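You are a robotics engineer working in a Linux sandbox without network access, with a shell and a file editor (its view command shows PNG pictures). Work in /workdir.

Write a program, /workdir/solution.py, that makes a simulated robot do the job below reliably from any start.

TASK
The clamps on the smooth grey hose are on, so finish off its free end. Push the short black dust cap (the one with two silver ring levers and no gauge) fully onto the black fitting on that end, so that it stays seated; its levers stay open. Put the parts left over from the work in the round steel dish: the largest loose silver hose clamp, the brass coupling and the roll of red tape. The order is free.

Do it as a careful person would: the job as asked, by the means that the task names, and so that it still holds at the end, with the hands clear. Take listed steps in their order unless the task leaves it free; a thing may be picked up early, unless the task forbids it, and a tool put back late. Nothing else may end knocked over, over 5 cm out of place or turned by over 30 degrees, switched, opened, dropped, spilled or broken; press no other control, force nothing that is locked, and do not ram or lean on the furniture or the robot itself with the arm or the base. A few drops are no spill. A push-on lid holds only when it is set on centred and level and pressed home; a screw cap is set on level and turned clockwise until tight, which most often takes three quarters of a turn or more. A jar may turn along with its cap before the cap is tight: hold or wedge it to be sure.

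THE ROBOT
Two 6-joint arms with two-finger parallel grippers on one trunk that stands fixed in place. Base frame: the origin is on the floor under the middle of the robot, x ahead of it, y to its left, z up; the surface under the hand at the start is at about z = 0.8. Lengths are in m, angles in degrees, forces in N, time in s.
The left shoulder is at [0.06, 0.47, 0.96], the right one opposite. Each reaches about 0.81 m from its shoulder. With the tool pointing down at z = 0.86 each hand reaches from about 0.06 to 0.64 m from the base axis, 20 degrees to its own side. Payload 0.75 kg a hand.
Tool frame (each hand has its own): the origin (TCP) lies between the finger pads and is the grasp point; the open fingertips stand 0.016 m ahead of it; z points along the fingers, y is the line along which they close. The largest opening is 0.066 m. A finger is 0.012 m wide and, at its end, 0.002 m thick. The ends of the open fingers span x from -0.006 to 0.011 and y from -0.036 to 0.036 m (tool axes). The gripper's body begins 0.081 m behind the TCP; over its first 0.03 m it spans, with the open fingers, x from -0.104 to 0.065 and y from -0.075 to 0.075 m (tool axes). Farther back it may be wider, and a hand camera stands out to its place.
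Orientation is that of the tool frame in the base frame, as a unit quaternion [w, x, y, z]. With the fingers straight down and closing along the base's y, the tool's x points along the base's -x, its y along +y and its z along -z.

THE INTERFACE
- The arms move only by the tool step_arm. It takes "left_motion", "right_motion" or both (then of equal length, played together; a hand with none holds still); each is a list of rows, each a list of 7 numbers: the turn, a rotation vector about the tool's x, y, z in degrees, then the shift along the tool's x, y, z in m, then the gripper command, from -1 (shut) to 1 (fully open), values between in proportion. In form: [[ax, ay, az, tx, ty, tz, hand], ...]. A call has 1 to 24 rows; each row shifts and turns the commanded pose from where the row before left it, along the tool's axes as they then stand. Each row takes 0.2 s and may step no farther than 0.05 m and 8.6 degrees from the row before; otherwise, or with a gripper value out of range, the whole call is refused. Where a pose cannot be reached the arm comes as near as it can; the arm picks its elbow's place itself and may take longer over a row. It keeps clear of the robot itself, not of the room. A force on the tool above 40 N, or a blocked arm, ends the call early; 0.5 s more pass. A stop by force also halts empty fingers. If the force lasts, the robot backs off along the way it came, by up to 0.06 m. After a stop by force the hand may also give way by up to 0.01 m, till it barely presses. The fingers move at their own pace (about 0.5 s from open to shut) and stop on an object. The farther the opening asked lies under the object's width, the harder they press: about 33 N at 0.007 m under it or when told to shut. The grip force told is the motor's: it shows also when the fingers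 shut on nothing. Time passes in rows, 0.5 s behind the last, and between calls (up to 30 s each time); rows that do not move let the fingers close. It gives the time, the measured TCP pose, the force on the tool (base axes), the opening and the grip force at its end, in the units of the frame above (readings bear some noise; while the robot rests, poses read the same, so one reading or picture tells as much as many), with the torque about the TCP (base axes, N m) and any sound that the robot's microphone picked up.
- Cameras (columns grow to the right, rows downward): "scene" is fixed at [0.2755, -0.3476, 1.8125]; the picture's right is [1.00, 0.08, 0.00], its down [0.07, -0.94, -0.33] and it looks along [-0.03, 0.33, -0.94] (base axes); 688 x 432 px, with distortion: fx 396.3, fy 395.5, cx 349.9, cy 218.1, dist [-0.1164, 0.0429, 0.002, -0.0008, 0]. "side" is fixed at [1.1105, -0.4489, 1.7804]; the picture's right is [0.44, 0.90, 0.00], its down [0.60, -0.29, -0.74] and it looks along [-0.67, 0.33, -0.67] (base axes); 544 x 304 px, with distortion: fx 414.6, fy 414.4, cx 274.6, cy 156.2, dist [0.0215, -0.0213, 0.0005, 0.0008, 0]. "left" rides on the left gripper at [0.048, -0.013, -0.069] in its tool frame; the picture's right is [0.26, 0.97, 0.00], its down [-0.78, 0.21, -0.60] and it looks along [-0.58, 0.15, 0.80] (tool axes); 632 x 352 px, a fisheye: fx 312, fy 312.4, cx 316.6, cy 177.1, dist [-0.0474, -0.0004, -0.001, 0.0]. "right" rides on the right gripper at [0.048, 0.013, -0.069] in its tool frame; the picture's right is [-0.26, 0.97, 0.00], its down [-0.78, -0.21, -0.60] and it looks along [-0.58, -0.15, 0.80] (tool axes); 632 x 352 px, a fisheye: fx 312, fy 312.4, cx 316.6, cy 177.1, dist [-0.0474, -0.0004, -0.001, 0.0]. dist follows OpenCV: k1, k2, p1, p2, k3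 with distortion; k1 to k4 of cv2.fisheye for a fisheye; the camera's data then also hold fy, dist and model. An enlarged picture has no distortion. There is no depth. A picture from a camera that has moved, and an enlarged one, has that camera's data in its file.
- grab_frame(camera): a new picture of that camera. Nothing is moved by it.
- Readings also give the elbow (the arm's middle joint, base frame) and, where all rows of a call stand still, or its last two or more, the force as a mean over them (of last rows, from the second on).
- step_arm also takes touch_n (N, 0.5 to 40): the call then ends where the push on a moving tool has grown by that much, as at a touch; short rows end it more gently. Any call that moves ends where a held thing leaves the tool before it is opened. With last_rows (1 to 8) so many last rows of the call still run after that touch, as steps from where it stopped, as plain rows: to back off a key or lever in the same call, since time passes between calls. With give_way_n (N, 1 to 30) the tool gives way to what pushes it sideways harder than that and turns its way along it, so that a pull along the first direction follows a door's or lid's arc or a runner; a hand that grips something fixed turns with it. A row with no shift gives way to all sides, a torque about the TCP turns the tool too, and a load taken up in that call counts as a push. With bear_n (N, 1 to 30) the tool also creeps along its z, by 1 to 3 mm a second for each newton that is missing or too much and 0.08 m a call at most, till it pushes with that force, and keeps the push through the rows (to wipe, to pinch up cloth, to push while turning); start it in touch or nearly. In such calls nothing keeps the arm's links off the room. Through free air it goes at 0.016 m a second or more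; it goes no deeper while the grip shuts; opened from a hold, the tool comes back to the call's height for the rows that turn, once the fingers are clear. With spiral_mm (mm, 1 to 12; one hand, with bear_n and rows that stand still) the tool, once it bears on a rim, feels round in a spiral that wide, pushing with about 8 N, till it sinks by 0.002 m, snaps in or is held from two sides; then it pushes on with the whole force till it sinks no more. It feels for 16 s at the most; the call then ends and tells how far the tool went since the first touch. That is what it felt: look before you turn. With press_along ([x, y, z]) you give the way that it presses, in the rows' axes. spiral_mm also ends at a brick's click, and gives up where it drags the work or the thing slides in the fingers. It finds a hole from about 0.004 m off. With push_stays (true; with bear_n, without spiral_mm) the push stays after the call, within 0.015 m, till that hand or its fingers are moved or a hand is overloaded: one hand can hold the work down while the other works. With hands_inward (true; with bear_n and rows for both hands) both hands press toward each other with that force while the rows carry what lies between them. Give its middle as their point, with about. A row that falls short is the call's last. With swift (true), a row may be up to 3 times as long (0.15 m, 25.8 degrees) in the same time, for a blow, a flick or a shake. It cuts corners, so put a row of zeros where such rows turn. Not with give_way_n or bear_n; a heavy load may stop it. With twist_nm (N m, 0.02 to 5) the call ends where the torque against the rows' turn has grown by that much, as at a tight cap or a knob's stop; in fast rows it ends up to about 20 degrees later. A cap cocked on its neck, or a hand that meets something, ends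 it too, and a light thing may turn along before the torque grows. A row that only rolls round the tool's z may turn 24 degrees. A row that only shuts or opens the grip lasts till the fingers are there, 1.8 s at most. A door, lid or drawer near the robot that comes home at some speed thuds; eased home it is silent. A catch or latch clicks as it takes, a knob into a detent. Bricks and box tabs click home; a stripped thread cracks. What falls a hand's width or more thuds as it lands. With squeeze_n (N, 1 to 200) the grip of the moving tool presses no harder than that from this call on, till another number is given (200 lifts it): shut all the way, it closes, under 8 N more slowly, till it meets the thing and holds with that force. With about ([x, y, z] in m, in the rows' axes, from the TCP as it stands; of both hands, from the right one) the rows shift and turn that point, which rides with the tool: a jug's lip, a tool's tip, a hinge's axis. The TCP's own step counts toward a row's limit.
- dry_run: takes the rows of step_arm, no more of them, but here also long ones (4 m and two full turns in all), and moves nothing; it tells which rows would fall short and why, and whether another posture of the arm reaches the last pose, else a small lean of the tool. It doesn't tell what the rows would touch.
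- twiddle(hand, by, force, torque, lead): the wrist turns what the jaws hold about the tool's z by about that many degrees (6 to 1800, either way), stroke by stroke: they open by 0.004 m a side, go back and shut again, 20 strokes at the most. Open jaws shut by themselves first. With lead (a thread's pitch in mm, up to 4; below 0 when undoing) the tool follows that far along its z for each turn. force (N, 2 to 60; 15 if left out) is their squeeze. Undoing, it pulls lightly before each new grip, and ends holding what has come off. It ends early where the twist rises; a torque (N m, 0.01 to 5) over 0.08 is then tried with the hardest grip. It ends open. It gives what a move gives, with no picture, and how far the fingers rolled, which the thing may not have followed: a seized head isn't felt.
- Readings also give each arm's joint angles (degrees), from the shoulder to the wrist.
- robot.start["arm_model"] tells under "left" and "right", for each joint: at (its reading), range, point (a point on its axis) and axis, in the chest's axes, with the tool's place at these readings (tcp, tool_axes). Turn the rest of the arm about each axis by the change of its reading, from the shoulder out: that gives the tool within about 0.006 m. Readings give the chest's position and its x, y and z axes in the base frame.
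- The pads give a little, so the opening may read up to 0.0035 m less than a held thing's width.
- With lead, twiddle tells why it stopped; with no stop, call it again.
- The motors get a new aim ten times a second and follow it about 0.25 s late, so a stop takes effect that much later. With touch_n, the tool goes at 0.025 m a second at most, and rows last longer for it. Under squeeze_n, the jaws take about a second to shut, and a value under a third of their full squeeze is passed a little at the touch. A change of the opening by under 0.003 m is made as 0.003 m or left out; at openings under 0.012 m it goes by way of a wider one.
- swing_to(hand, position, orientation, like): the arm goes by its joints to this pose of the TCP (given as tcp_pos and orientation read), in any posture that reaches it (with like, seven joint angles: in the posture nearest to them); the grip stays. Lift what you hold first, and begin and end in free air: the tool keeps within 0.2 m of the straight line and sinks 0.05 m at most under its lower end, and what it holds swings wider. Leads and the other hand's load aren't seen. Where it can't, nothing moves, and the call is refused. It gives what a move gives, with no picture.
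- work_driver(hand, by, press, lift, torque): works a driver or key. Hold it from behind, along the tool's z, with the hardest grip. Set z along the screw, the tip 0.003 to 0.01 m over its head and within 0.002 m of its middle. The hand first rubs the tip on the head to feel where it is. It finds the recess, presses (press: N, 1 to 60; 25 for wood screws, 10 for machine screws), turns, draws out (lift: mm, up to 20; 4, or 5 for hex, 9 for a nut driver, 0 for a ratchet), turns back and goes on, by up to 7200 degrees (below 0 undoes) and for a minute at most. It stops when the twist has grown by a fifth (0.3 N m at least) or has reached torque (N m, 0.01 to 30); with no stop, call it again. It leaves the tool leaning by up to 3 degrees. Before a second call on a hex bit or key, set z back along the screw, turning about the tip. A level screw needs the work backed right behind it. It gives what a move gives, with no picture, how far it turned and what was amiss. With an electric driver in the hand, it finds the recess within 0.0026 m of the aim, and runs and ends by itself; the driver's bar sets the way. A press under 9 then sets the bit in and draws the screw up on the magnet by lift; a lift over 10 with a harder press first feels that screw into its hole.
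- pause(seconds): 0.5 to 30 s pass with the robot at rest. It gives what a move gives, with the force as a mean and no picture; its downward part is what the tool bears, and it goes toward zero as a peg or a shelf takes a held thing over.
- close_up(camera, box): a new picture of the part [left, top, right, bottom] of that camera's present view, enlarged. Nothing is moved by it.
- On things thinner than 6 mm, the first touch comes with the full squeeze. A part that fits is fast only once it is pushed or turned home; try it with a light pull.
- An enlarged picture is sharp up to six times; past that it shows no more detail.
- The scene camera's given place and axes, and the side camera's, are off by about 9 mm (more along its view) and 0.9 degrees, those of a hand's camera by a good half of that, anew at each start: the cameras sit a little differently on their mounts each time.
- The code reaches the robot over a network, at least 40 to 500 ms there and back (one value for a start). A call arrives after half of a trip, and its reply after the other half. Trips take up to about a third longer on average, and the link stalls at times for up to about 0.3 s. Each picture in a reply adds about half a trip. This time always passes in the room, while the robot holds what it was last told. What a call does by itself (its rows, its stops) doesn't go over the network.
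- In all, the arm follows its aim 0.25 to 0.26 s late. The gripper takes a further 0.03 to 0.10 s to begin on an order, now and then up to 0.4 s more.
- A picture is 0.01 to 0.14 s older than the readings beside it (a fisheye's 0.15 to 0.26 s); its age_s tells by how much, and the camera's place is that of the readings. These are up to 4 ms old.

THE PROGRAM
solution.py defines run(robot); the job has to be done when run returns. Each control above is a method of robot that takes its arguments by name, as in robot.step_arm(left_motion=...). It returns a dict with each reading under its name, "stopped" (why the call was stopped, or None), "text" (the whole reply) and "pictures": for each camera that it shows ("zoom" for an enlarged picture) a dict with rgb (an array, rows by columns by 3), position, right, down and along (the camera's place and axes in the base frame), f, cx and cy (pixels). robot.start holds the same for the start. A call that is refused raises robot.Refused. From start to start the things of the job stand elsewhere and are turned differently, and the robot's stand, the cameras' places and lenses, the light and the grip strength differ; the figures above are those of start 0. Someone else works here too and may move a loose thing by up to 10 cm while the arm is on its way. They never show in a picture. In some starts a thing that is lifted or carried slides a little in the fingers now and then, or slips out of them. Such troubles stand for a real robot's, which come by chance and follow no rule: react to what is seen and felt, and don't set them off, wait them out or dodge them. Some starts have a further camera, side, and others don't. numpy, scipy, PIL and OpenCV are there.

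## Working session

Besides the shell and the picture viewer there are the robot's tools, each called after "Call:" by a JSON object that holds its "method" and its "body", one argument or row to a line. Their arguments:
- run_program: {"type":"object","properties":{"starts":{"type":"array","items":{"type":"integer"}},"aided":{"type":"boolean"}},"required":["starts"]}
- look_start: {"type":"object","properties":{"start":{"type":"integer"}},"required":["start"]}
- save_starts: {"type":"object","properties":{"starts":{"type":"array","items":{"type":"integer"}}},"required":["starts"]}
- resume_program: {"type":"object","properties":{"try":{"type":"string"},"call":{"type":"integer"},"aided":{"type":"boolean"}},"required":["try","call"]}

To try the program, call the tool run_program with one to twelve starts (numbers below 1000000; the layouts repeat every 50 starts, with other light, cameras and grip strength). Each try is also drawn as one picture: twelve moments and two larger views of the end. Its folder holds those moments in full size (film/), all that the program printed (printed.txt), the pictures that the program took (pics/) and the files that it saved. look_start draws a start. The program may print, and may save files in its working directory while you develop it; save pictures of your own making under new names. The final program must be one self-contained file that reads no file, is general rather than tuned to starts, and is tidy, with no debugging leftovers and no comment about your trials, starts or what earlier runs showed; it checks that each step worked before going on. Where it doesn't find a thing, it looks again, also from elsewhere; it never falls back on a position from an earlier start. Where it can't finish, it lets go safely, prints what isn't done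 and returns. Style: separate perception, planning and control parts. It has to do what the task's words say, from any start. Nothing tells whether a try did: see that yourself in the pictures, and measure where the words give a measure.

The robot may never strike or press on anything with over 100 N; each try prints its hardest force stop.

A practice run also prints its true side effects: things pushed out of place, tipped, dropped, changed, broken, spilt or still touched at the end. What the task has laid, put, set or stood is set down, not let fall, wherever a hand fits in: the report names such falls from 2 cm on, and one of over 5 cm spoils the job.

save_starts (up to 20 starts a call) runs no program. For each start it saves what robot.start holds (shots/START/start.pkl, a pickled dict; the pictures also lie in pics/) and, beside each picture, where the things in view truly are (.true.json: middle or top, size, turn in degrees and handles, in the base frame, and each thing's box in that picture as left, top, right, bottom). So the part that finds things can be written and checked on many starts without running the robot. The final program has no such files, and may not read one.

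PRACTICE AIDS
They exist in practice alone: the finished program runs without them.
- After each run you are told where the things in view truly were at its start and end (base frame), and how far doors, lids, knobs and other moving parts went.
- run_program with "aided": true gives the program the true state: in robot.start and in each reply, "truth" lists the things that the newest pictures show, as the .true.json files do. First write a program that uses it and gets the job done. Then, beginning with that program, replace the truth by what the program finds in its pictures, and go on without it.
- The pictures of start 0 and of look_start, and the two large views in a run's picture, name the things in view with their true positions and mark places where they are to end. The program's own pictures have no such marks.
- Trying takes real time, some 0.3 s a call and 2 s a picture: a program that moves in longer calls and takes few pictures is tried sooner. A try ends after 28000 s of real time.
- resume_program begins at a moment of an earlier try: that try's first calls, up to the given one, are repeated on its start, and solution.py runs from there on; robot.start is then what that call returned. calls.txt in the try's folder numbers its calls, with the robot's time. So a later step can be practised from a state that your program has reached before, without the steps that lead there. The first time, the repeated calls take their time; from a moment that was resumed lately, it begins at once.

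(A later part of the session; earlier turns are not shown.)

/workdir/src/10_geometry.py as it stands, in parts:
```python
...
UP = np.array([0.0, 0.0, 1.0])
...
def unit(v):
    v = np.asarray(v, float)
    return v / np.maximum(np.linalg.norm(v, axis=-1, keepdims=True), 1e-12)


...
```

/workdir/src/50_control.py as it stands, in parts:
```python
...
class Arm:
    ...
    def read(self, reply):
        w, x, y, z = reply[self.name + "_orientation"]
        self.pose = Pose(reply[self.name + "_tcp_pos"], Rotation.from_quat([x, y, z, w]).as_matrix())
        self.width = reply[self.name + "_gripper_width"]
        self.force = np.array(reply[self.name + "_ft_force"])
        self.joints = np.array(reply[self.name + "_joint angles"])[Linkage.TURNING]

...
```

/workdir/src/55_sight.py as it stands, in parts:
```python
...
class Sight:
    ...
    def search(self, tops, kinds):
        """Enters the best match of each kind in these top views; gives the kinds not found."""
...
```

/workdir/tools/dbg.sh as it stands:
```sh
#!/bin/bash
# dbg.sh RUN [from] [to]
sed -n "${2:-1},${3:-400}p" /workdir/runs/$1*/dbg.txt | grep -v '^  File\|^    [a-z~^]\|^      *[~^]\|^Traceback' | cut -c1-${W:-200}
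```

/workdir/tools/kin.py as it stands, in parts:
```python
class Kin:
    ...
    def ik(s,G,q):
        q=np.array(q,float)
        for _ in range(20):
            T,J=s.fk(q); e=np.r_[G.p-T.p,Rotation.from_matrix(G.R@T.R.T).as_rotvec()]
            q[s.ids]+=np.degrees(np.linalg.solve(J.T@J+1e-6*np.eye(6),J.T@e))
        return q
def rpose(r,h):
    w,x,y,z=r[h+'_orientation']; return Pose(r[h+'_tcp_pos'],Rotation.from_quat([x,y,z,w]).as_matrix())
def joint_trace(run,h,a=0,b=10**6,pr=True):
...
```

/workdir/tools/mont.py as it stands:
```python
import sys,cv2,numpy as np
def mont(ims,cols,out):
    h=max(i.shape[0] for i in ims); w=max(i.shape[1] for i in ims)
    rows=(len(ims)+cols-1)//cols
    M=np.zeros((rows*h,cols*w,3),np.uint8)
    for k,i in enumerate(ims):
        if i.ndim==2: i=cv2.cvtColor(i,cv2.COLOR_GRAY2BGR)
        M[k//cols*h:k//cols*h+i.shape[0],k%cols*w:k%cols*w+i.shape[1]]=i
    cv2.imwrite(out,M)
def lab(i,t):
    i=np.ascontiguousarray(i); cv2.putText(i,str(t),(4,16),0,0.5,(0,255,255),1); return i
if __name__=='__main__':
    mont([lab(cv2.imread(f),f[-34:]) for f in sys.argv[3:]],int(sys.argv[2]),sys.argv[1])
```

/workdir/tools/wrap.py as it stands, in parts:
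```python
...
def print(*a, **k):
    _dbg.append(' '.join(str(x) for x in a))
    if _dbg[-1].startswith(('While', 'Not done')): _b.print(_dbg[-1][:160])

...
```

```bash
cd /workdir && cat tools/calls.py; cat > /tmp/j2.py <<'E'
exec(open('/workdir/tools/dev.py').read())
joint_trace(glob.glob('/workdir/runs/'+sys.argv[1]+'*')[0],sys.argv[4],int(sys.argv[2]),int(sys.argv[3]))
E
cp /tmp/j2.py tools/joints.py; python3 tools/joints.py 029_start8 177 258 right; W=170 tools/dbg.sh 029_start8 | awk '/inspect R fitting/{f=1} f' | head -14
```

```text
import sys,glob,pickle,numpy as np
np.set_printoptions(precision=4,suppress=True,linewidth=200)
run=glob.glob('/workdir/runs/%s*'%sys.argv[1])[0]; a,b=int(sys.argv[2]),int(sys.argv[3]); h=sys.argv[4]
L=pickle.load(open(run+'/log.pkl','rb'))
for i,(n,k,r) in enumerate(L):
    if a<=i<=b and 'left_tcp_pos' in r:
        m=np.array(k.get(h+'_motion',[[0]*7]))
        print(i,n[:4],len(m),np.round(m[:,3:6].sum(0)*1000,1),'p',np.round(r[h+'_tcp_pos'],4),'F',np.round(r[h+'_ft_force']),'w%.1f'%(1000*r[h+'_gripper_width']),'t%.0f'%r['clock'],(r.get('stopped') or '')[:40],r.get('heard',''))
177 3   24.88   43.65   57.69   -8.16   88.88 -111.68 | -0.01  0.23 -0.61  0.02 -0.17 -0.31 |  0.61 -2.28 -6.13 -0.32 -4.75 -0.05
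179 3   25.41   45.03   59.41   -9.95   82.56 -109.67 |  0.22 -0.15  0.86  0.16 -0.75  0.40 | -0.26  3.43  2.63  0.05  0.50  0.02
180 1   25.63   45.13   61.21  -10.06   81.43 -108.76 |  0.20 -0.55  0.39  0.42 -0.13  0.12 | -0.06  2.52  3.46  0.37  1.68  0.02
181 1   25.64   45.08   61.34   -9.93   81.90 -108.81 |  0.15 -0.90 -0.22  0.56 -0.00 -0.11 |  0.95 -3.06 -4.65  0.07 -2.43  0.04
182 1   25.63   45.01   61.02   -9.56   81.99 -109.20 |  0.11 -1.16 -0.53  0.33  0.05  0.05 |  0.58 -2.61 -3.68  0.04 -2.07  0.01
183 1   25.62   45.06   60.45   -9.56   82.19 -109.16 |  0.09 -1.39 -0.18  0.16 -0.11  0.12 |  0.10 -3.38 -4.28 -0.51 -1.96 -0.05
185 2   25.40   45.13   64.57   -9.67   77.43 -108.66 | -0.01 -2.50  0.79  0.23 -0.60  0.29 | -0.74  1.28  6.21  0.30  4.63  0.06
186 1   25.37   44.55   65.01   -9.69   77.12 -108.31 | -0.12 -2.85  0.99  0.31 -0.63  0.06 | -1.33  1.33  6.61 -0.11  4.94  0.03
187 1   25.24   44.16   65.43   -9.55   76.90 -108.46 | -0.06 -2.71  0.76  0.25 -0.46  0.04 | -1.40  0.87  6.35 -0.02  4.91 -0.04
189 1   25.03   44.08   66.85   -9.57   75.29 -108.43 | -0.06 -2.15  0.23  0.15 -0.01 -0.02 | -0.82  0.31  4.35 -0.07  3.65 -0.04
190 1   25.02   44.05   66.91   -9.57   75.27 -108.44 | -0.06 -1.68 -0.27  0.08  0.36 -0.06 | -0.10 -1.02  0.91 -0.15  1.26 -0.05
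191 1   25.02   44.10   66.53   -9.62   75.85 -108.35 | -0.06 -1.27 -0.38  0.05  0.13 -0.20 |  0.09 -3.05 -4.07 -0.42 -1.82 -0.05
192 1   24.94   44.14   66.33   -9.54   75.90 -108.46 |  0.01 -0.89 -0.40 -0.07  0.03 -0.19 | -0.14 -1.96 -3.92 -0.56 -2.42 -0.10
193 1   24.98   44.04   66.13   -9.65   75.79 -108.71 |  0.03 -0.40 -0.27 -0.05  0.06  0.03 |  0.35 -1.94 -5.13 -0.40 -3.29 -0.10
194 3   24.97   44.01   65.99   -9.96   76.16 -108.52 |  0.04 -0.37 -0.13  0.26 -0.31 -0.16 |  1.14 -2.58 -6.70 -0.12 -4.35 -0.05
196 3   22.54   47.64   52.52   -2.49   91.91 -113.48 |  0.07 -0.10 -0.82  0.60  0.23 -0.40 |  0.35 -3.91 -7.94  0.03 -5.57 -0.12
198 5   21.75   49.41   48.87   12.28   91.75 -104.06 |  0.28 -0.74  0.13  1.33 -1.37 -1.16 | -0.54 -4.31 -8.55  0.65 -6.66 -0.38
199 1   21.66   49.52   49.25   13.44   90.16 -104.15 |  0.52 -1.56  0.86  1.09 -1.47 -2.31 |  1.89 -0.04  0.31  0.54  0.12 -0.60
201 5   21.65   49.54   55.08   27.28   79.89 -101.09 |  0.92 -3.04  0.06  1.72 -0.20 -1.09 |  4.75 -0.68  5.48  0.79  5.83 -0.27
202 2   21.67   48.86   54.22   28.32   81.46  -99.92 |  1.07 -3.35 -0.57  1.48 -0.00 -1.07 |  3.14 -5.24 -1.88  1.84  1.33 -0.31
203 1   21.67   48.93   54.02   28.32   81.73  -99.82 |  1.07 -3.37 -0.58  1.21 -0.12 -1.20 |  2.99 -5.94 -2.73  2.04  0.84 -0.34
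204 1   21.69   48.86   53.97   28.31   81.67  -99.78 |  1.06 -3.35 -0.54  1.01 -0.17 -1.35 |  2.16 -6.58 -3.83  1.63  0.06 -0.41
205 1   21.69   48.88   53.92   28.30   81.69  -99.77 |  1.08 -3.45 -0.43  0.85 -0.25 -1.52 |  3.05 -6.69 -3.89  1.87  0.11 -0.45
207 2   25.34   48.11   52.55   17.17   81.67  -94.35 |  1.10 -3.69 -0.13  0.62 -0.77 -1.72 |  3.68 -3.30  2.19  0.58  3.84 -0.61
208 1   25.40   47.64   53.36   17.15   80.56  -94.26 |  1.06 -3.78  0.11  0.65 -0.84 -1.55 |  4.57 -0.19  5.78  0.52  5.67 -0.59
209 1   25.42   47.50   53.54   17.05   80.40  -93.88 |  0.99 -3.75  0.14  0.82 -0.75 -1.80 |  4.78 -1.55  5.11  0.67  5.74 -0.64
210 1   25.42   47.50   53.55   17.05   80.39  -93.89 |  0.93 -3.77  0.18  0.98 -0.67 -2.03 |  4.14 -1.71  4.75  0.55  5.45 -0.56
211 1   25.41   47.21   53.90   17.12   80.25  -93.95 |  0.90 -3.48 -0.14  1.05 -0.46 -2.16 |  4.53 -1.13  5.08  0.66  5.42 -0.57
243 5   25.51   47.09   53.77   17.07   80.74  -93.98 |  2.35 -0.87 -1.08  2.04 -0.38 -2.10 |  4.83 -5.99 -9.73  2.46 -6.34 -0.64
244 5   25.21   47.46   53.14   16.89   81.76  -92.97 |  0.00 -0.00 -0.00  0.00  0.00  0.00 |  1.47 -1.07 -0.97  0.29 -0.23 -0.42
245 5   25.58   47.45   53.40   16.58   81.85  -94.08 |  1.44 -1.54 -0.67  1.01 -0.34 -0.89 |  5.52 -2.44 -0.43  1.61  0.81 -0.51
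250 5   26.02   47.41   53.68   15.31   81.68  -95.21 |  2.36 -1.49 -1.05  1.70  0.05 -0.97 |  8.06 -1.02  2.71  2.09  3.19 -0.61
255 5   26.62   47.48   54.18   13.92   81.57  -96.95 |  2.86 -1.87 -0.78  2.31 -0.26 -1.08 |  9.69 -3.54 -0.75  3.11  1.23 -0.60
258 5   31.48   47.17   54.84   16.64   80.39 -102.62 |  2.02 -0.89  0.21  1.11 -0.08  0.63 |  7.19  1.44  5.10  1.44  4.07  0.14
[171] inspect R fitting
     [174] spot: {fitting: 0.77}(0.514 -0.266 0.821 y136 p5)
  fit35  score 0.48 moved [14.2 -6.3 -2.9] [-1.7  1.7 -0.6] at [ 0.508 -0.252  0.819] yaw 135.4 pitch 3.5
  fit36  score 0.51 moved [2.3 1.  1.3] [-1.1 -0.  -0. ] at [ 0.506 -0.251  0.821] yaw 135.4 pitch 3.5
  fit37  score 0.51 moved [-0.5  0.7  0.5] [ 0.2 -0.1 -0.1] at [ 0.506 -0.252  0.821] yaw 135.3 pitch 3.5
     [194] close_on: R p[ 0.539 -0.284  0.836] off[ 2. -0.  8.] w22.3 q[  25.   44.   66.  -10.   76. -109.] s0.538 lean 11 twist 111 err [-2.7  0.   7.3] fz0
  fit38  score 0.51 moved [6.6 1.9 0.2] [ 0.6  0.6 -1.4] at [ 0.542 -0.29   0.837] yaw -41.7 pitch 7.1
[195] draw_hose 
  fit39  score 0.49 moved [-0.2  1.  -0.2] [ 2.4 -0.4  0.8] at [ 0.538 -0.281  0.87 ] yaw -45.0 pitch -2.8
  fit40  score 0.52 moved [-0.  -0.5  0.6] [-1.4 -0.5  1.2] at [ 0.539 -0.23   0.871] yaw -57.3 pitch -15.5
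  fit41  score 0.50 moved [-2.2  0.3  0.1] [1.8 8.8 3.7] at [ 0.533 -0.179  0.871] yaw -68.0 pitch -19.4
  fit42  score 0.52 moved [0.8 0.1 0.4] [-1.4 -4.   0.2] at [ 0.534 -0.181  0.871] yaw -64.2 pitch -21.0
     [212] draw_hose: R p[ 0.534 -0.181  0.871] off[-1. 12. 38.] w23.1 q[ 25.  47.  54.  17.  80. -94.] s0.564(0.516 -0.140 0.871 y112 p23) held[-41.9  -2.4  13.1]
[212] insert 
```

```bash
cd /workdir && cat > tools/bears.py <<'E'
exec(open('/workdir/tools/dev.py').read())
for pat in sys.argv[1:]:
  for run in sorted(glob.glob('/workdir/runs/%s*'%pat)):
    if not os.path.exists(run+'/dbg.txt'): continue
    L=pickle.load(open(run+'/log.pkl','rb')); out=[]; K=Kin(L[0][2]['arm_model']['right']); q0=None
    free=[np.hypot(*r['right_ft_force'][:2]) for n,k,r in L if 'right_motion' in k and r['right_gripper_width']>0.05 and r['right_tcp_pos'][0]>0.45]
    for l in open(run+'/dbg.txt'):
        m=re.search(r'\[(\d+)\] bear: f=(\d+)/(-?\d+)',l)
        if not m: continue
        if m.group(2)=='0': out.append('||'); q0=None; continue
        r=L[int(m.group(1))][2]; rad=unit((np.array(r['right_tcp_pos'])-(0.06,-0.47,0))*(1,1,0)); F=np.array(r['right_ft_force'])
        q=K.ik(rpose(r,'right'),r['right_joint angles']); q0=q if q0 is None else q0
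        out.append('%s/%s:r%.0f,t%.0f,e%.1f%s'%(m.group(2),m.group(3),F@rad,F@np.cross(rad,UP),q[3]-q0[3],'S' if 'snap' in str(r.get('heard')) else '!' if r['stopped'] else ''))
    print(run.split('/')[-1][1:],'fr%.0f'%np.percentile(free,90) if free else '',' '.join(out[:13]))
E
python3 tools/bears.py 022 023 024 029; python3 tools/calls.py 029_start34 55 68 left
```

```text
22_start1 fr19 
22_start20 fr22 
22_start23 fr26 
22_start6 fr17 
23_start12 fr22 8/8:r23,t14,e0.0 14/14:r-16,t16,e0.0 19/19:r9,t23,e-0.1 23/23:r-7,t25,e-0.1 26/26:r-4,t28,e-0.1 29/29:r-1,t29,e-0.1S ||
23_start20 fr19 8/8:r-20,t16,e0.0 14/14:r-8,t23,e-0.0 19/19:r-23,t26,e-0.1 22/19:r-22,t27,e-0.2 25/20:r-20,t28,e-0.2 28/20:r-18,t29,e-0.3 31/21:r-17,t30,e-0.4S ||
23_start28 fr19 8/8:r6,t12,e0.0 14/14:r-4,t17,e-0.1 19/19:r-5,t22,e0.1 23/23:r-8,t24,e0.0S ||
23_start34 fr20 1/8:r-19,t17,e0.0 7/14:r-14,t25,e-0.3 12/19:r-23,t28,e-0.4 16/19:r7,t7,e-0.5! 19/22:r-14,t31,e-0.3S ||
24_start10 fr22 8/8:r19,t14,e0.0 14/14:r15,t20,e-0.0 19/19:r-2,t20,e0.2S ||
24_start24 fr18 8/8:r10,t14,e0.0 14/14:r4,t20,e-0.0 19/19:r1,t24,e0.0 23/23:r-5,t27,e0.0 26/26:r4,t31,e0.1 29/28:r-1,t30,e0.1S ||
24_start25 fr23 8/8:r-8,t18,e0.0 14/14:r9,t23,e-0.5 19/19:r-19,t27,e-0.7 23/19:r-15,t28,e-0.7 26/21:r-9,t30,e-0.9 29/23:r-11,t32,e-0.9 32/24:r4,t6,e-0.9! 35/27:r-2,t6,e-0.3! 39/31:r-2,t7,e-0.3! 44/36:r-6,t5,e0.9! 49/41:r-5,t7,e1.4! || 8/8:r-2,t15,e0.0
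24_start34 fr20 8/8:r-29,t15,e0.0 14/10:r-33,t19,e-0.9 19/11:r6,t6,e-1.2! 23/15:r5,t26,e-0.8 26/18:r11,t34,e-0.8 29/18:r6,t8,e-0.6! 32/21:r-6,t33,e-0.5 32/22:r8,t7,e-0.2! 36/26:r9,t9,e0.2! 41/31:r8,t7,e1.1! 46/36:r9,t8,e1.3! || 8/8:r1,t19,e0.0
24_start8 fr25 8/8:r7,t13,e0.0 14/14:r-31,t12,e0.3S ||
24_start9 fr20 8/8:r-10,t12,e0.0 14/14:r-7,t16,e-0.0 19/19:r-13,t21,e-0.0 23/23:r-12,t26,e0.0S ||
29_start24 fr17 8/8:r-20,t10,e0.0 14/14:r-15,t17,e-0.1 19/19:r-23,t19,e-0.0 ||
29_start34 fr20 8/8:r10,t19,e0.0 14/14:r-9,t21,e0.1 19/19:r-6,t28,e0.3 23/21:r-11,t29,e0.3 ||
29_start8 fr23 8/8:r-33,t8,e0.0 14/8:r-2,t2,e-0.6! 19/4:r4,t9,e-0.4 23/8:r16,t14,e-0.1 26/11:r5,t17,e0.4 29/14:r21,t13,e1.1 32/17:r25,t16,e1.9 35/20:r-10,t11,e2.7 39/24:r28,t4,e3.6 44/29:r23,t5,e4.9 49/34:r25,t5,e6.0 ||
29_start9 fr21 8/8:r-6,t14,e0.0 14/14:r-15,t18,e0.0 19/19:r-10,t23,e0.0 ||
55 step 1 [-0.5 -0.9 -2.4] p [0.438  0.0589 0.8442] F [-7.  8. -1.] w45.0 t100  
56 step 1 [-0.3 -1.  -2.4] p [0.4381 0.059  0.8427] F [-2.  3.  0.] w45.0 t101  
58 step 2 [ 0.7  1.9 13.1] p [0.4362 0.0594 0.8254] F [ 15. -17.  -0.] w45.0 t102  
59 step 1 [-0.7  2.6 -4.3] p [0.4374 0.0624 0.8251] F [ 2. -3. -6.] w45.0 t103  
60 step 1 [-0.9 -0.4 -3.2] p [0.4374 0.0625 0.8241] F [ 21. -23.  -4.] w45.0 t104  
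61 step 1 [-1.4 -0.7 -5.5] p [0.4382 0.0618 0.8291] F [-4.  4. -8.] w45.0 t105  
63 step 1 [-0.4  0.9  7.9] p [0.4394 0.0613 0.8237] F [ 20. -21.  -3.] w45.0 t106  
64 step 1 [0.6 0.5 1.7] p [0.439  0.0611 0.8234] F [ 11. -12.  -3.] w45.0 t107  
65 step 1 [0.5 0.7 1.5] p [0.4388 0.0611 0.8217] F [ 18. -20.  -2.] w45.0 t108  
66 step 3 [0. 0. 0.] p [0.4403 0.0606 0.8277] F [ 11. -13.  -1.] w21.6 t109  
67 step 5 [ -0.1  -0.7 -80.8] p [0.4394 0.0637 0.8926] F [-3.  2. -9.] w22.4 t110  
68 step 7 [123.6  73.3 -26.1] p [0.439  0.0647 0.9014] F [-17.  18.  -3.] w0.0 t112 stopped in row 1 (left hand): the held t 
```

```bash
cd /workdir && W=170 tools/dbg.sh 029_start9 | awk '/hand_over/{exit} 1' | grep -B1 -A4 "lower:" | grep -v "^--" | cut -c1-150 | grep -v "let_go\|inspect\|spot"; python3 tools/calls.py 029_start9 44 52 left;python3 tools/calls.py 029_start9 105 115 left; python3 tools/calls.py 029_start9 167 175 left
```

```text
  fit9  score 0.73 moved [-2.  25.9 -3.1] [ 4.4 -1.9 -0. ] at [0.389 0.199 0.797] yaw -0.1 pitch 1.9
     [48] lower: True(0.423 0.204 0.829 y10 p0)[-1.9 -0.5 -0.3]
  fit10  score 0.70 moved [ 4.9 -2.  -1.1] [-1.  -0.3 -0. ] at [0.394 0.197 0.796] yaw -0.1 pitch 2.2
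  fit11  score 0.61 moved [11.3 -4.3  6.9] [-0.1  0.4 12.4] at [0.43  0.214 0.817] yaw 112.4 pitch -0.3
     [54] look_in_dish: coupling(0.036 0.017 0.817 y112 p-0)
     [72] close_on: R p[ 0.455 -0.07   0.818] off[-1.  2.  0.] w43.0 q[46. 48. 62. -0. 65.  7.] s0.546 lean 5 twist -7 err [-1.7  0.  -2.5] fz2
     [82] lower: True(0.391 0.007 0.815 y-131 p-8)[ 0.9 -0.1  2.7]
  fit15  score 0.68 moved [-2.1 -1.2 -0.6] [ 1.5 -4.6 -3.7] at [0.397 0.018 0.799] yaw 11.2 pitch 4.5
  fit18  score 0.63 moved [-0.5  1.3  0.3] [-0.   0.2 -0. ] at [0.393 0.198 0.796] yaw -0.1 pitch 2.1
     [111] lower: True(0.399 0.169 0.828 y90 p-8)[ 0.7 -2.1  2.2]
  fit19  score 0.68 moved [-0.2  0.4 -0.7] [ 0.3 -0.  -0. ] at [0.393 0.198 0.796] yaw -0.1 pitch 2.1
  fit20  score 0.65 moved [-6.5  6.9  2.5] [3.5 2.1 3.9] at [0.404 0.175 0.814] yaw -66.0 pitch -1.5
     [117] look_in_dish: coupling(0.036 0.017 0.817 y112 p-0) clamp(0.011 -0.024 0.814 y-66 p-2)
     [137] close_on: R p[ 0.321 -0.236  0.819] off[ 0.  1. -2.] w13.0 q[ 42.  13. 124.   1.  37.   1.] s0.335 lean 6 twist -1 err [-0.1  0.  -1.2] fz3
     [144] lower: True(0.407 -0.003 0.819 y-130 p-8)[-0.1 -0.2  0.6]
  fit24  score 0.69 moved [ 1.   1.2 -9.1] [ 2.5 -3.6 -0. ] at [0.392 0.019 0.791] yaw -0.1 pitch 3.5
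  fit27  score 0.42 moved [-0.2  0.3  0.1] [-0.1 -0.3 -0. ] at [0.393 0.199 0.796] yaw -0.1 pitch 2.4
     [171] lower: True(0.389 0.236 0.828 y140 p0)[-0.1 -0.4  1.1]
  fit28  score 0.67 moved [3.4 3.4 1.8] [-0.5  0.3 -0. ] at [0.396 0.202 0.798] yaw -0.1 pitch 2.2
  fit29  score 0.60 moved [3.1 7.3 1.2] [ 4.1 -1.4  1. ] at [0.381 0.228 0.811] yaw -19.4 pitch 1.2
     [177] look_in_dish: coupling(0.036 0.017 0.817 y112 p-0) clamp(0.011 -0.024 0.814 y-66 p-2) tape(-0.015 0.026 0.811 y-19 p1)
44 step 17 [20.2 37.6 45.8] p [0.4201 0.2032 0.8971] F [-13.   8.  -1.] w51.1 t84  
45 step 4 [ 3.  -0.3 37.9] p [0.4261 0.2019 0.8635] F [ 3. -2.  4.] w51.1 t86  
46 step 1 [-2.6 -2.8  4.3] p [0.4235 0.2036 0.8595] F [ 3. -2.  5.] w51.1 t86  
47 step 2 [-0.4 -0.4 18.3] p [0.4222 0.2041 0.8413] F [ 2. -2.  6.] w51.1 t88  
48 step 2 [ 0.9  0.2 12.1] p [0.4212 0.2038 0.8289] F [-5.  1.  5.] w51.1 t88  
49 step 3 [0. 0. 0.] p [0.421  0.2035 0.8287] F [-5.  1.  6.] w60.9 t90  
50 step 6 [  0.   -1.  -93.2] p [0.4198 0.2076 0.9017] F [-0. -0. -8.] w61.0 t92  
51 step 3 [0. 0. 0.] p [0.4208 0.2084 0.903 ] F [ 3. -2. -6.] w65.9 t93  
52 step 19 [ -8.1 -42.9 -24.8] p [0.3705 0.2133 0.9341] F [13. -9. -1.] w65.9 t97  
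106 step 9 [-45.9   2.3  49.8] p [0.3961 0.1687 0.8975] F [-12.   8.   1.] w42.4 t173  
107 step 4 [ 5.5  3.2 39.4] p [0.4025 0.1658 0.8617] F [ 1. -2.  5.] w42.4 t174  
108 step 1 [ 3.5 -3.2  3.6] p [0.4006 0.1677 0.8578] F [ 2. -1.  5.] w42.4 t175  
109 step 2 [ 3.3 -1.2 17.9] p [0.3988 0.17   0.8396] F [ 1. -2.  6.] w42.4 t176  
110 step 2 [ 0.2  0.6 12. ] p [0.3993 0.1667 0.8303] F [-1.  0. 10.] w42.3 t177  
111 step 1 [ 1.7 -0.   1.7] p [0.4    0.1667 0.8299] F [-5.  3. 10.] w42.3 t178  
112 step 3 [0. 0. 0.] p [0.3996 0.1671 0.8282] F [-3.  1.  8.] w51.9 t179  
113 step 6 [ -6.1  -0.5 -98. ] p [0.3951 0.178  0.9023] F [-0. -1. -8.] w52.4 t181  
114 step 3 [0. 0. 0.] p [0.3957 0.1787 0.9036] F [ 4. -4. -6.] w65.9 t182  
115 step 9 [ 39.3  -9.7 -27.1] p [0.3752 0.2127 0.9336] F [11. -9. -2.] w65.9 t185  
168 step 3 [ 2.2 26.8 47. ] p [0.3884 0.2321 0.9007] F [ 1. -3.  5.] w13.4 t259  
169 step 4 [ 1.9  3.3 42.7] p [0.3893 0.2363 0.8581] F [ 2. -2.  6.] w13.4 t260  
170 step 2 [-0.1 -0.4 18. ] p [0.3881 0.2343 0.8406] F [ 0. -3.  6.] w13.4 t261  
171 step 2 [ 0.3  2.  12.6] p [0.389  0.236  0.8292] F [-0. -3.  9.] w13.4 t262  
172 step 3 [0. 0. 0.] p [0.3907 0.2357 0.8289] F [ 2. -3.  6.] w23.1 t264  
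173 step 6 [  0.9   1.  -95.1] p [0.3868 0.2405 0.9054] F [-1. -0. -8.] w23.5 t266  
174 step 3 [0. 0. 0.] p [0.3876 0.2415 0.9064] F [ 4. -4. -6.] w65.9 t267  
175 step 3 [ -3.9 -31.4 -25.5] p [0.3718 0.2162 0.9307] F [ 2. -0. -8.] w65.9 t268  
```

```bash
cd /workdir && W=150 tools/dbg.sh 029_start34 | awk '/stow clamp/{f=1} /hand_over/{exit} f' | grep "fit\|lower"; W=150 tools/dbg.sh 029_start8 | awk '/stow clamp/{f=1} /hand_over/{exit} f' | grep "fit\|lower"; cat tools/fitsel.py
```

```text
  fit18  score 0.61 moved [7.2 6.2 5.9] [-1.6  3.9  1.3] at [0.466 0.014 0.806] yaw 46.2 pitch -4.0
  fit19  score 0.62 moved [ 2.1 -0.7  0.8] [ 0.4 -0.   5.4] at [0.468 0.015 0.807] yaw 51.7 pitch -4.1
  fit20  score 0.60 moved [ 0.8  0.2 -1.6] [ 0.  -0.  -0.5] at [0.468 0.016 0.805] yaw 51.1 pitch -4.1
  fit21  score 0.61 moved [-1.4  1.8 -1.2] [0.3 0.1 0. ] at [0.417 0.186 0.8  ] yaw -0.0 pitch -1.6
     [125] lower: True(0.411 0.151 0.841 y-100 p-10)[-0.5 -0.9  1.2]
  fit22  score 0.66 moved [ 1.7 -2.   0.5] [-0.1 -0.2 -0. ] at [0.419 0.184 0.8  ] yaw -0.0 pitch -1.5
  fit23  score 0.44 moved [3.3 0.2 0.4] [-5.8  0.8  1.6] at [0.413 0.147 0.82 ] yaw 171.6 pitch -0.6
  fit24  score 0.72 moved [ 3.8 -4.9 -2.7] [1.5 2.4 0. ] at [ 0.36  -0.235  0.797] yaw 0.1 pitch -2.4
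  fit25  score 0.73 moved [ 1.5 -2.7  1.3] [-0.  -0.2 -0. ] at [ 0.361 -0.238  0.798] yaw 0.0 pitch -2.2
  fit26  score 0.74 moved [ 2.  -0.1  0.9] [-0.  -0.1  0. ] at [ 0.363 -0.238  0.799] yaw 0.0 pitch -2.2
     [158] lower: True(0.327 0.009 0.819 y-70 p-0)[-0.2 -1.1  1.8]
  fit27  score 0.75 moved [-0.9  5.1 -2.5] [-2.9  2.1 -0. ] at [0.339 0.011 0.798] yaw -0.1 pitch -2.1
  fit28  score 0.75 moved [2.3 2.  1.6] [-0. -0.  0.] at [0.341 0.013 0.799] yaw -0.1 pitch -2.1
  fit29  score 0.72 moved [1.4 1.1 0.2] [ 0.1 -0.1  0. ] at [0.343 0.014 0.799] yaw -0.0 pitch -2.0
  fit30  score 0.55 moved [-0.5  2.6 -0.2] [0.2 0.5 0. ] at [0.418 0.186 0.8  ] yaw -0.1 pitch -1.9
     [182] lower: False(0.383 0.179 0.835 y150 p0)[ 3.5 -2.9 11.1]
  fit31  score 0.66 moved [ 1.1 -2.   0.4] [-0.4 -0.6 -0. ] at [0.419 0.184 0.801] yaw -0.0 pitch -1.3
  fit32  score 0.66 moved [-7.5 -2.3 -3.6] [-12.1   6.    0.3] at [0.394 0.189 0.821] yaw 29.4 pitch -5.5
  fit10  score 0.62 moved [-14.4  -1.   12.8] [ 2.2 -3.4 -3.9] at [0.498 0.016 0.813] yaw -139.0 pitch 3.4
  fit11  score 0.63 moved [-3.5  0.6  1.8] [ 0.5  0.2 -0.8] at [0.501 0.018 0.814] yaw -139.9 pitch 3.1
  fit12  score 0.62 moved [-0.3 -0.4 -1. ] [-0.1 -0.  -0.3] at [0.501 0.018 0.813] yaw -140.1 pitch 3.2
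     [54] search: {cap: 0.91, clamp: 0.85, tape: 1.0} dish(0.391 0.221 0.801 y-0 p-3) fitting(0.479 -0.243 0.821 y136 p5) cap(0.366 -0.007 0.818 y180 
  fit13  score 0.62 moved [-15.1   5.9   7.2] [-0.6 -3.7 -0.2] at [0.501 0.032 0.807] yaw -105.2 pitch 3.7
  fit14  score 0.65 moved [-2.3  1.8  1.9] [ 0.2  0.3 -0.1] at [0.504 0.034 0.809] yaw -105.3 pitch 3.4
  fit15  score 0.65 moved [-0.9 -0.1 -0.7] [-0.   0.   2.1] at [0.504 0.035 0.808] yaw -103.2 pitch 3.3
  fit16  score 0.61 moved [ 0.8 -0.5 -0.3] [-0.1 -0.1 -0. ] at [0.392 0.22  0.8  ] yaw -0.1 pitch -3.0
     [76] lower: True(0.379 0.190 0.843 y30 p-10)[1.4 0.9 5.4]
  fit17  score 0.67 moved [ 2.6 -1.1  0.2] [-0.1 -0.3 -0. ] at [0.394 0.219 0.8  ] yaw -0.1 pitch -2.7
  fit18  score 0.36 moved [ 8.6 -3.9 -4.8] [ 9.2 -8.7  5.5] at [0.377 0.196 0.821] yaw 175.2 pitch -2.2
  fit19  score 0.74 moved [ 3.4 -2.2 -0.9] [ 2.3 -0.6  0.1] at [ 0.347 -0.207  0.799] yaw 0.1 pitch 0.6
  fit20  score 0.74 moved [-1.5 -1.6  0.6] [-0.2  0.2  0. ] at [ 0.345 -0.208  0.8  ] yaw 0.1 pitch 0.4
  fit21  score 0.75 moved [-0.4 -1.  -1. ] [-0.  0.  0.] at [ 0.345 -0.209  0.799] yaw 0.2 pitch 0.4
     [102] lower: True(0.342 -0.007 0.819 y-122 p-0)[-0.  -0.2  0.2]
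  fit22  score 0.77 moved [ 5.4  2.6 -1.1] [-2.1  3.6  0. ] at [ 0.313 -0.007  0.799] yaw -0.0 pitch -3.6
  fit23  score 0.76 moved [4.  2.4 2.6] [-0.4 -0.2  0. ] at [ 0.317 -0.004  0.801] yaw -0.0 pitch -3.4
  fit24  score 0.76 moved [1.1 0.4 0.6] [-0.  -0.2  0. ] at [ 0.319 -0.004  0.802] yaw -0.0 pitch -3.2
  fit25  score 0.51 moved [ 0.7  3.7 -0.1] [0.2 0.5 0. ] at [0.395 0.223 0.8  ] yaw -0.1 pitch -3.2
     [132] lower: False(0.359 0.231 0.834 y120 p-0)[ 3.3 -1.6  9.1]
  fit26  score 0.67 moved [-2.1 -3.9  0.8] [-0.4 -0.7  0. ] at [0.393 0.219 0.801] yaw -0.1 pitch -2.5
  fit27  score 0.67 moved [-8.3 -3.5 -1.6] [-15.1   3.9   1.4] at [0.372 0.236 0.821] yaw 0.8 pitch -2.8
import sys,glob,cv2
sys.path.insert(0,'/workdir/tools')
from mont import mont
run=glob.glob('/workdir/runs/%s*'%sys.argv[1])[0]; size=int(sys.argv[2])
ims=[cv2.imread(run+'/fit%03d.jpg'%int(n)) for n in sys.argv[3:]]; ims=[cv2.resize(im,None,fx=size/max(im.shape),fy=size/max(im.shape),interpolation=cv2.INTER_AREA) for im in ims]
ims=[cv2.copyMakeBorder(im,0,size-im.shape[0],0,size-im.shape[1],cv2.BORDER_CONSTANT) for im in ims]
mont(ims,max(1,min(len(ims),1900//size)),'/workdir/v/a.png')
```

```bash
cd /workdir && python3 tools/fitsel.py 029_start34 470 21 22 30 31; cp v/a.png v/b.png; python3 tools/fitsel.py 029_start8 470 12 16 25 26; python3 -c "
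import cv2,numpy as np; cv2.imwrite('v/a.png',np.vstack([cv2.imread('v/b.png'),cv2.imread('v/a.png')]))"
```

```text
(no output)
```

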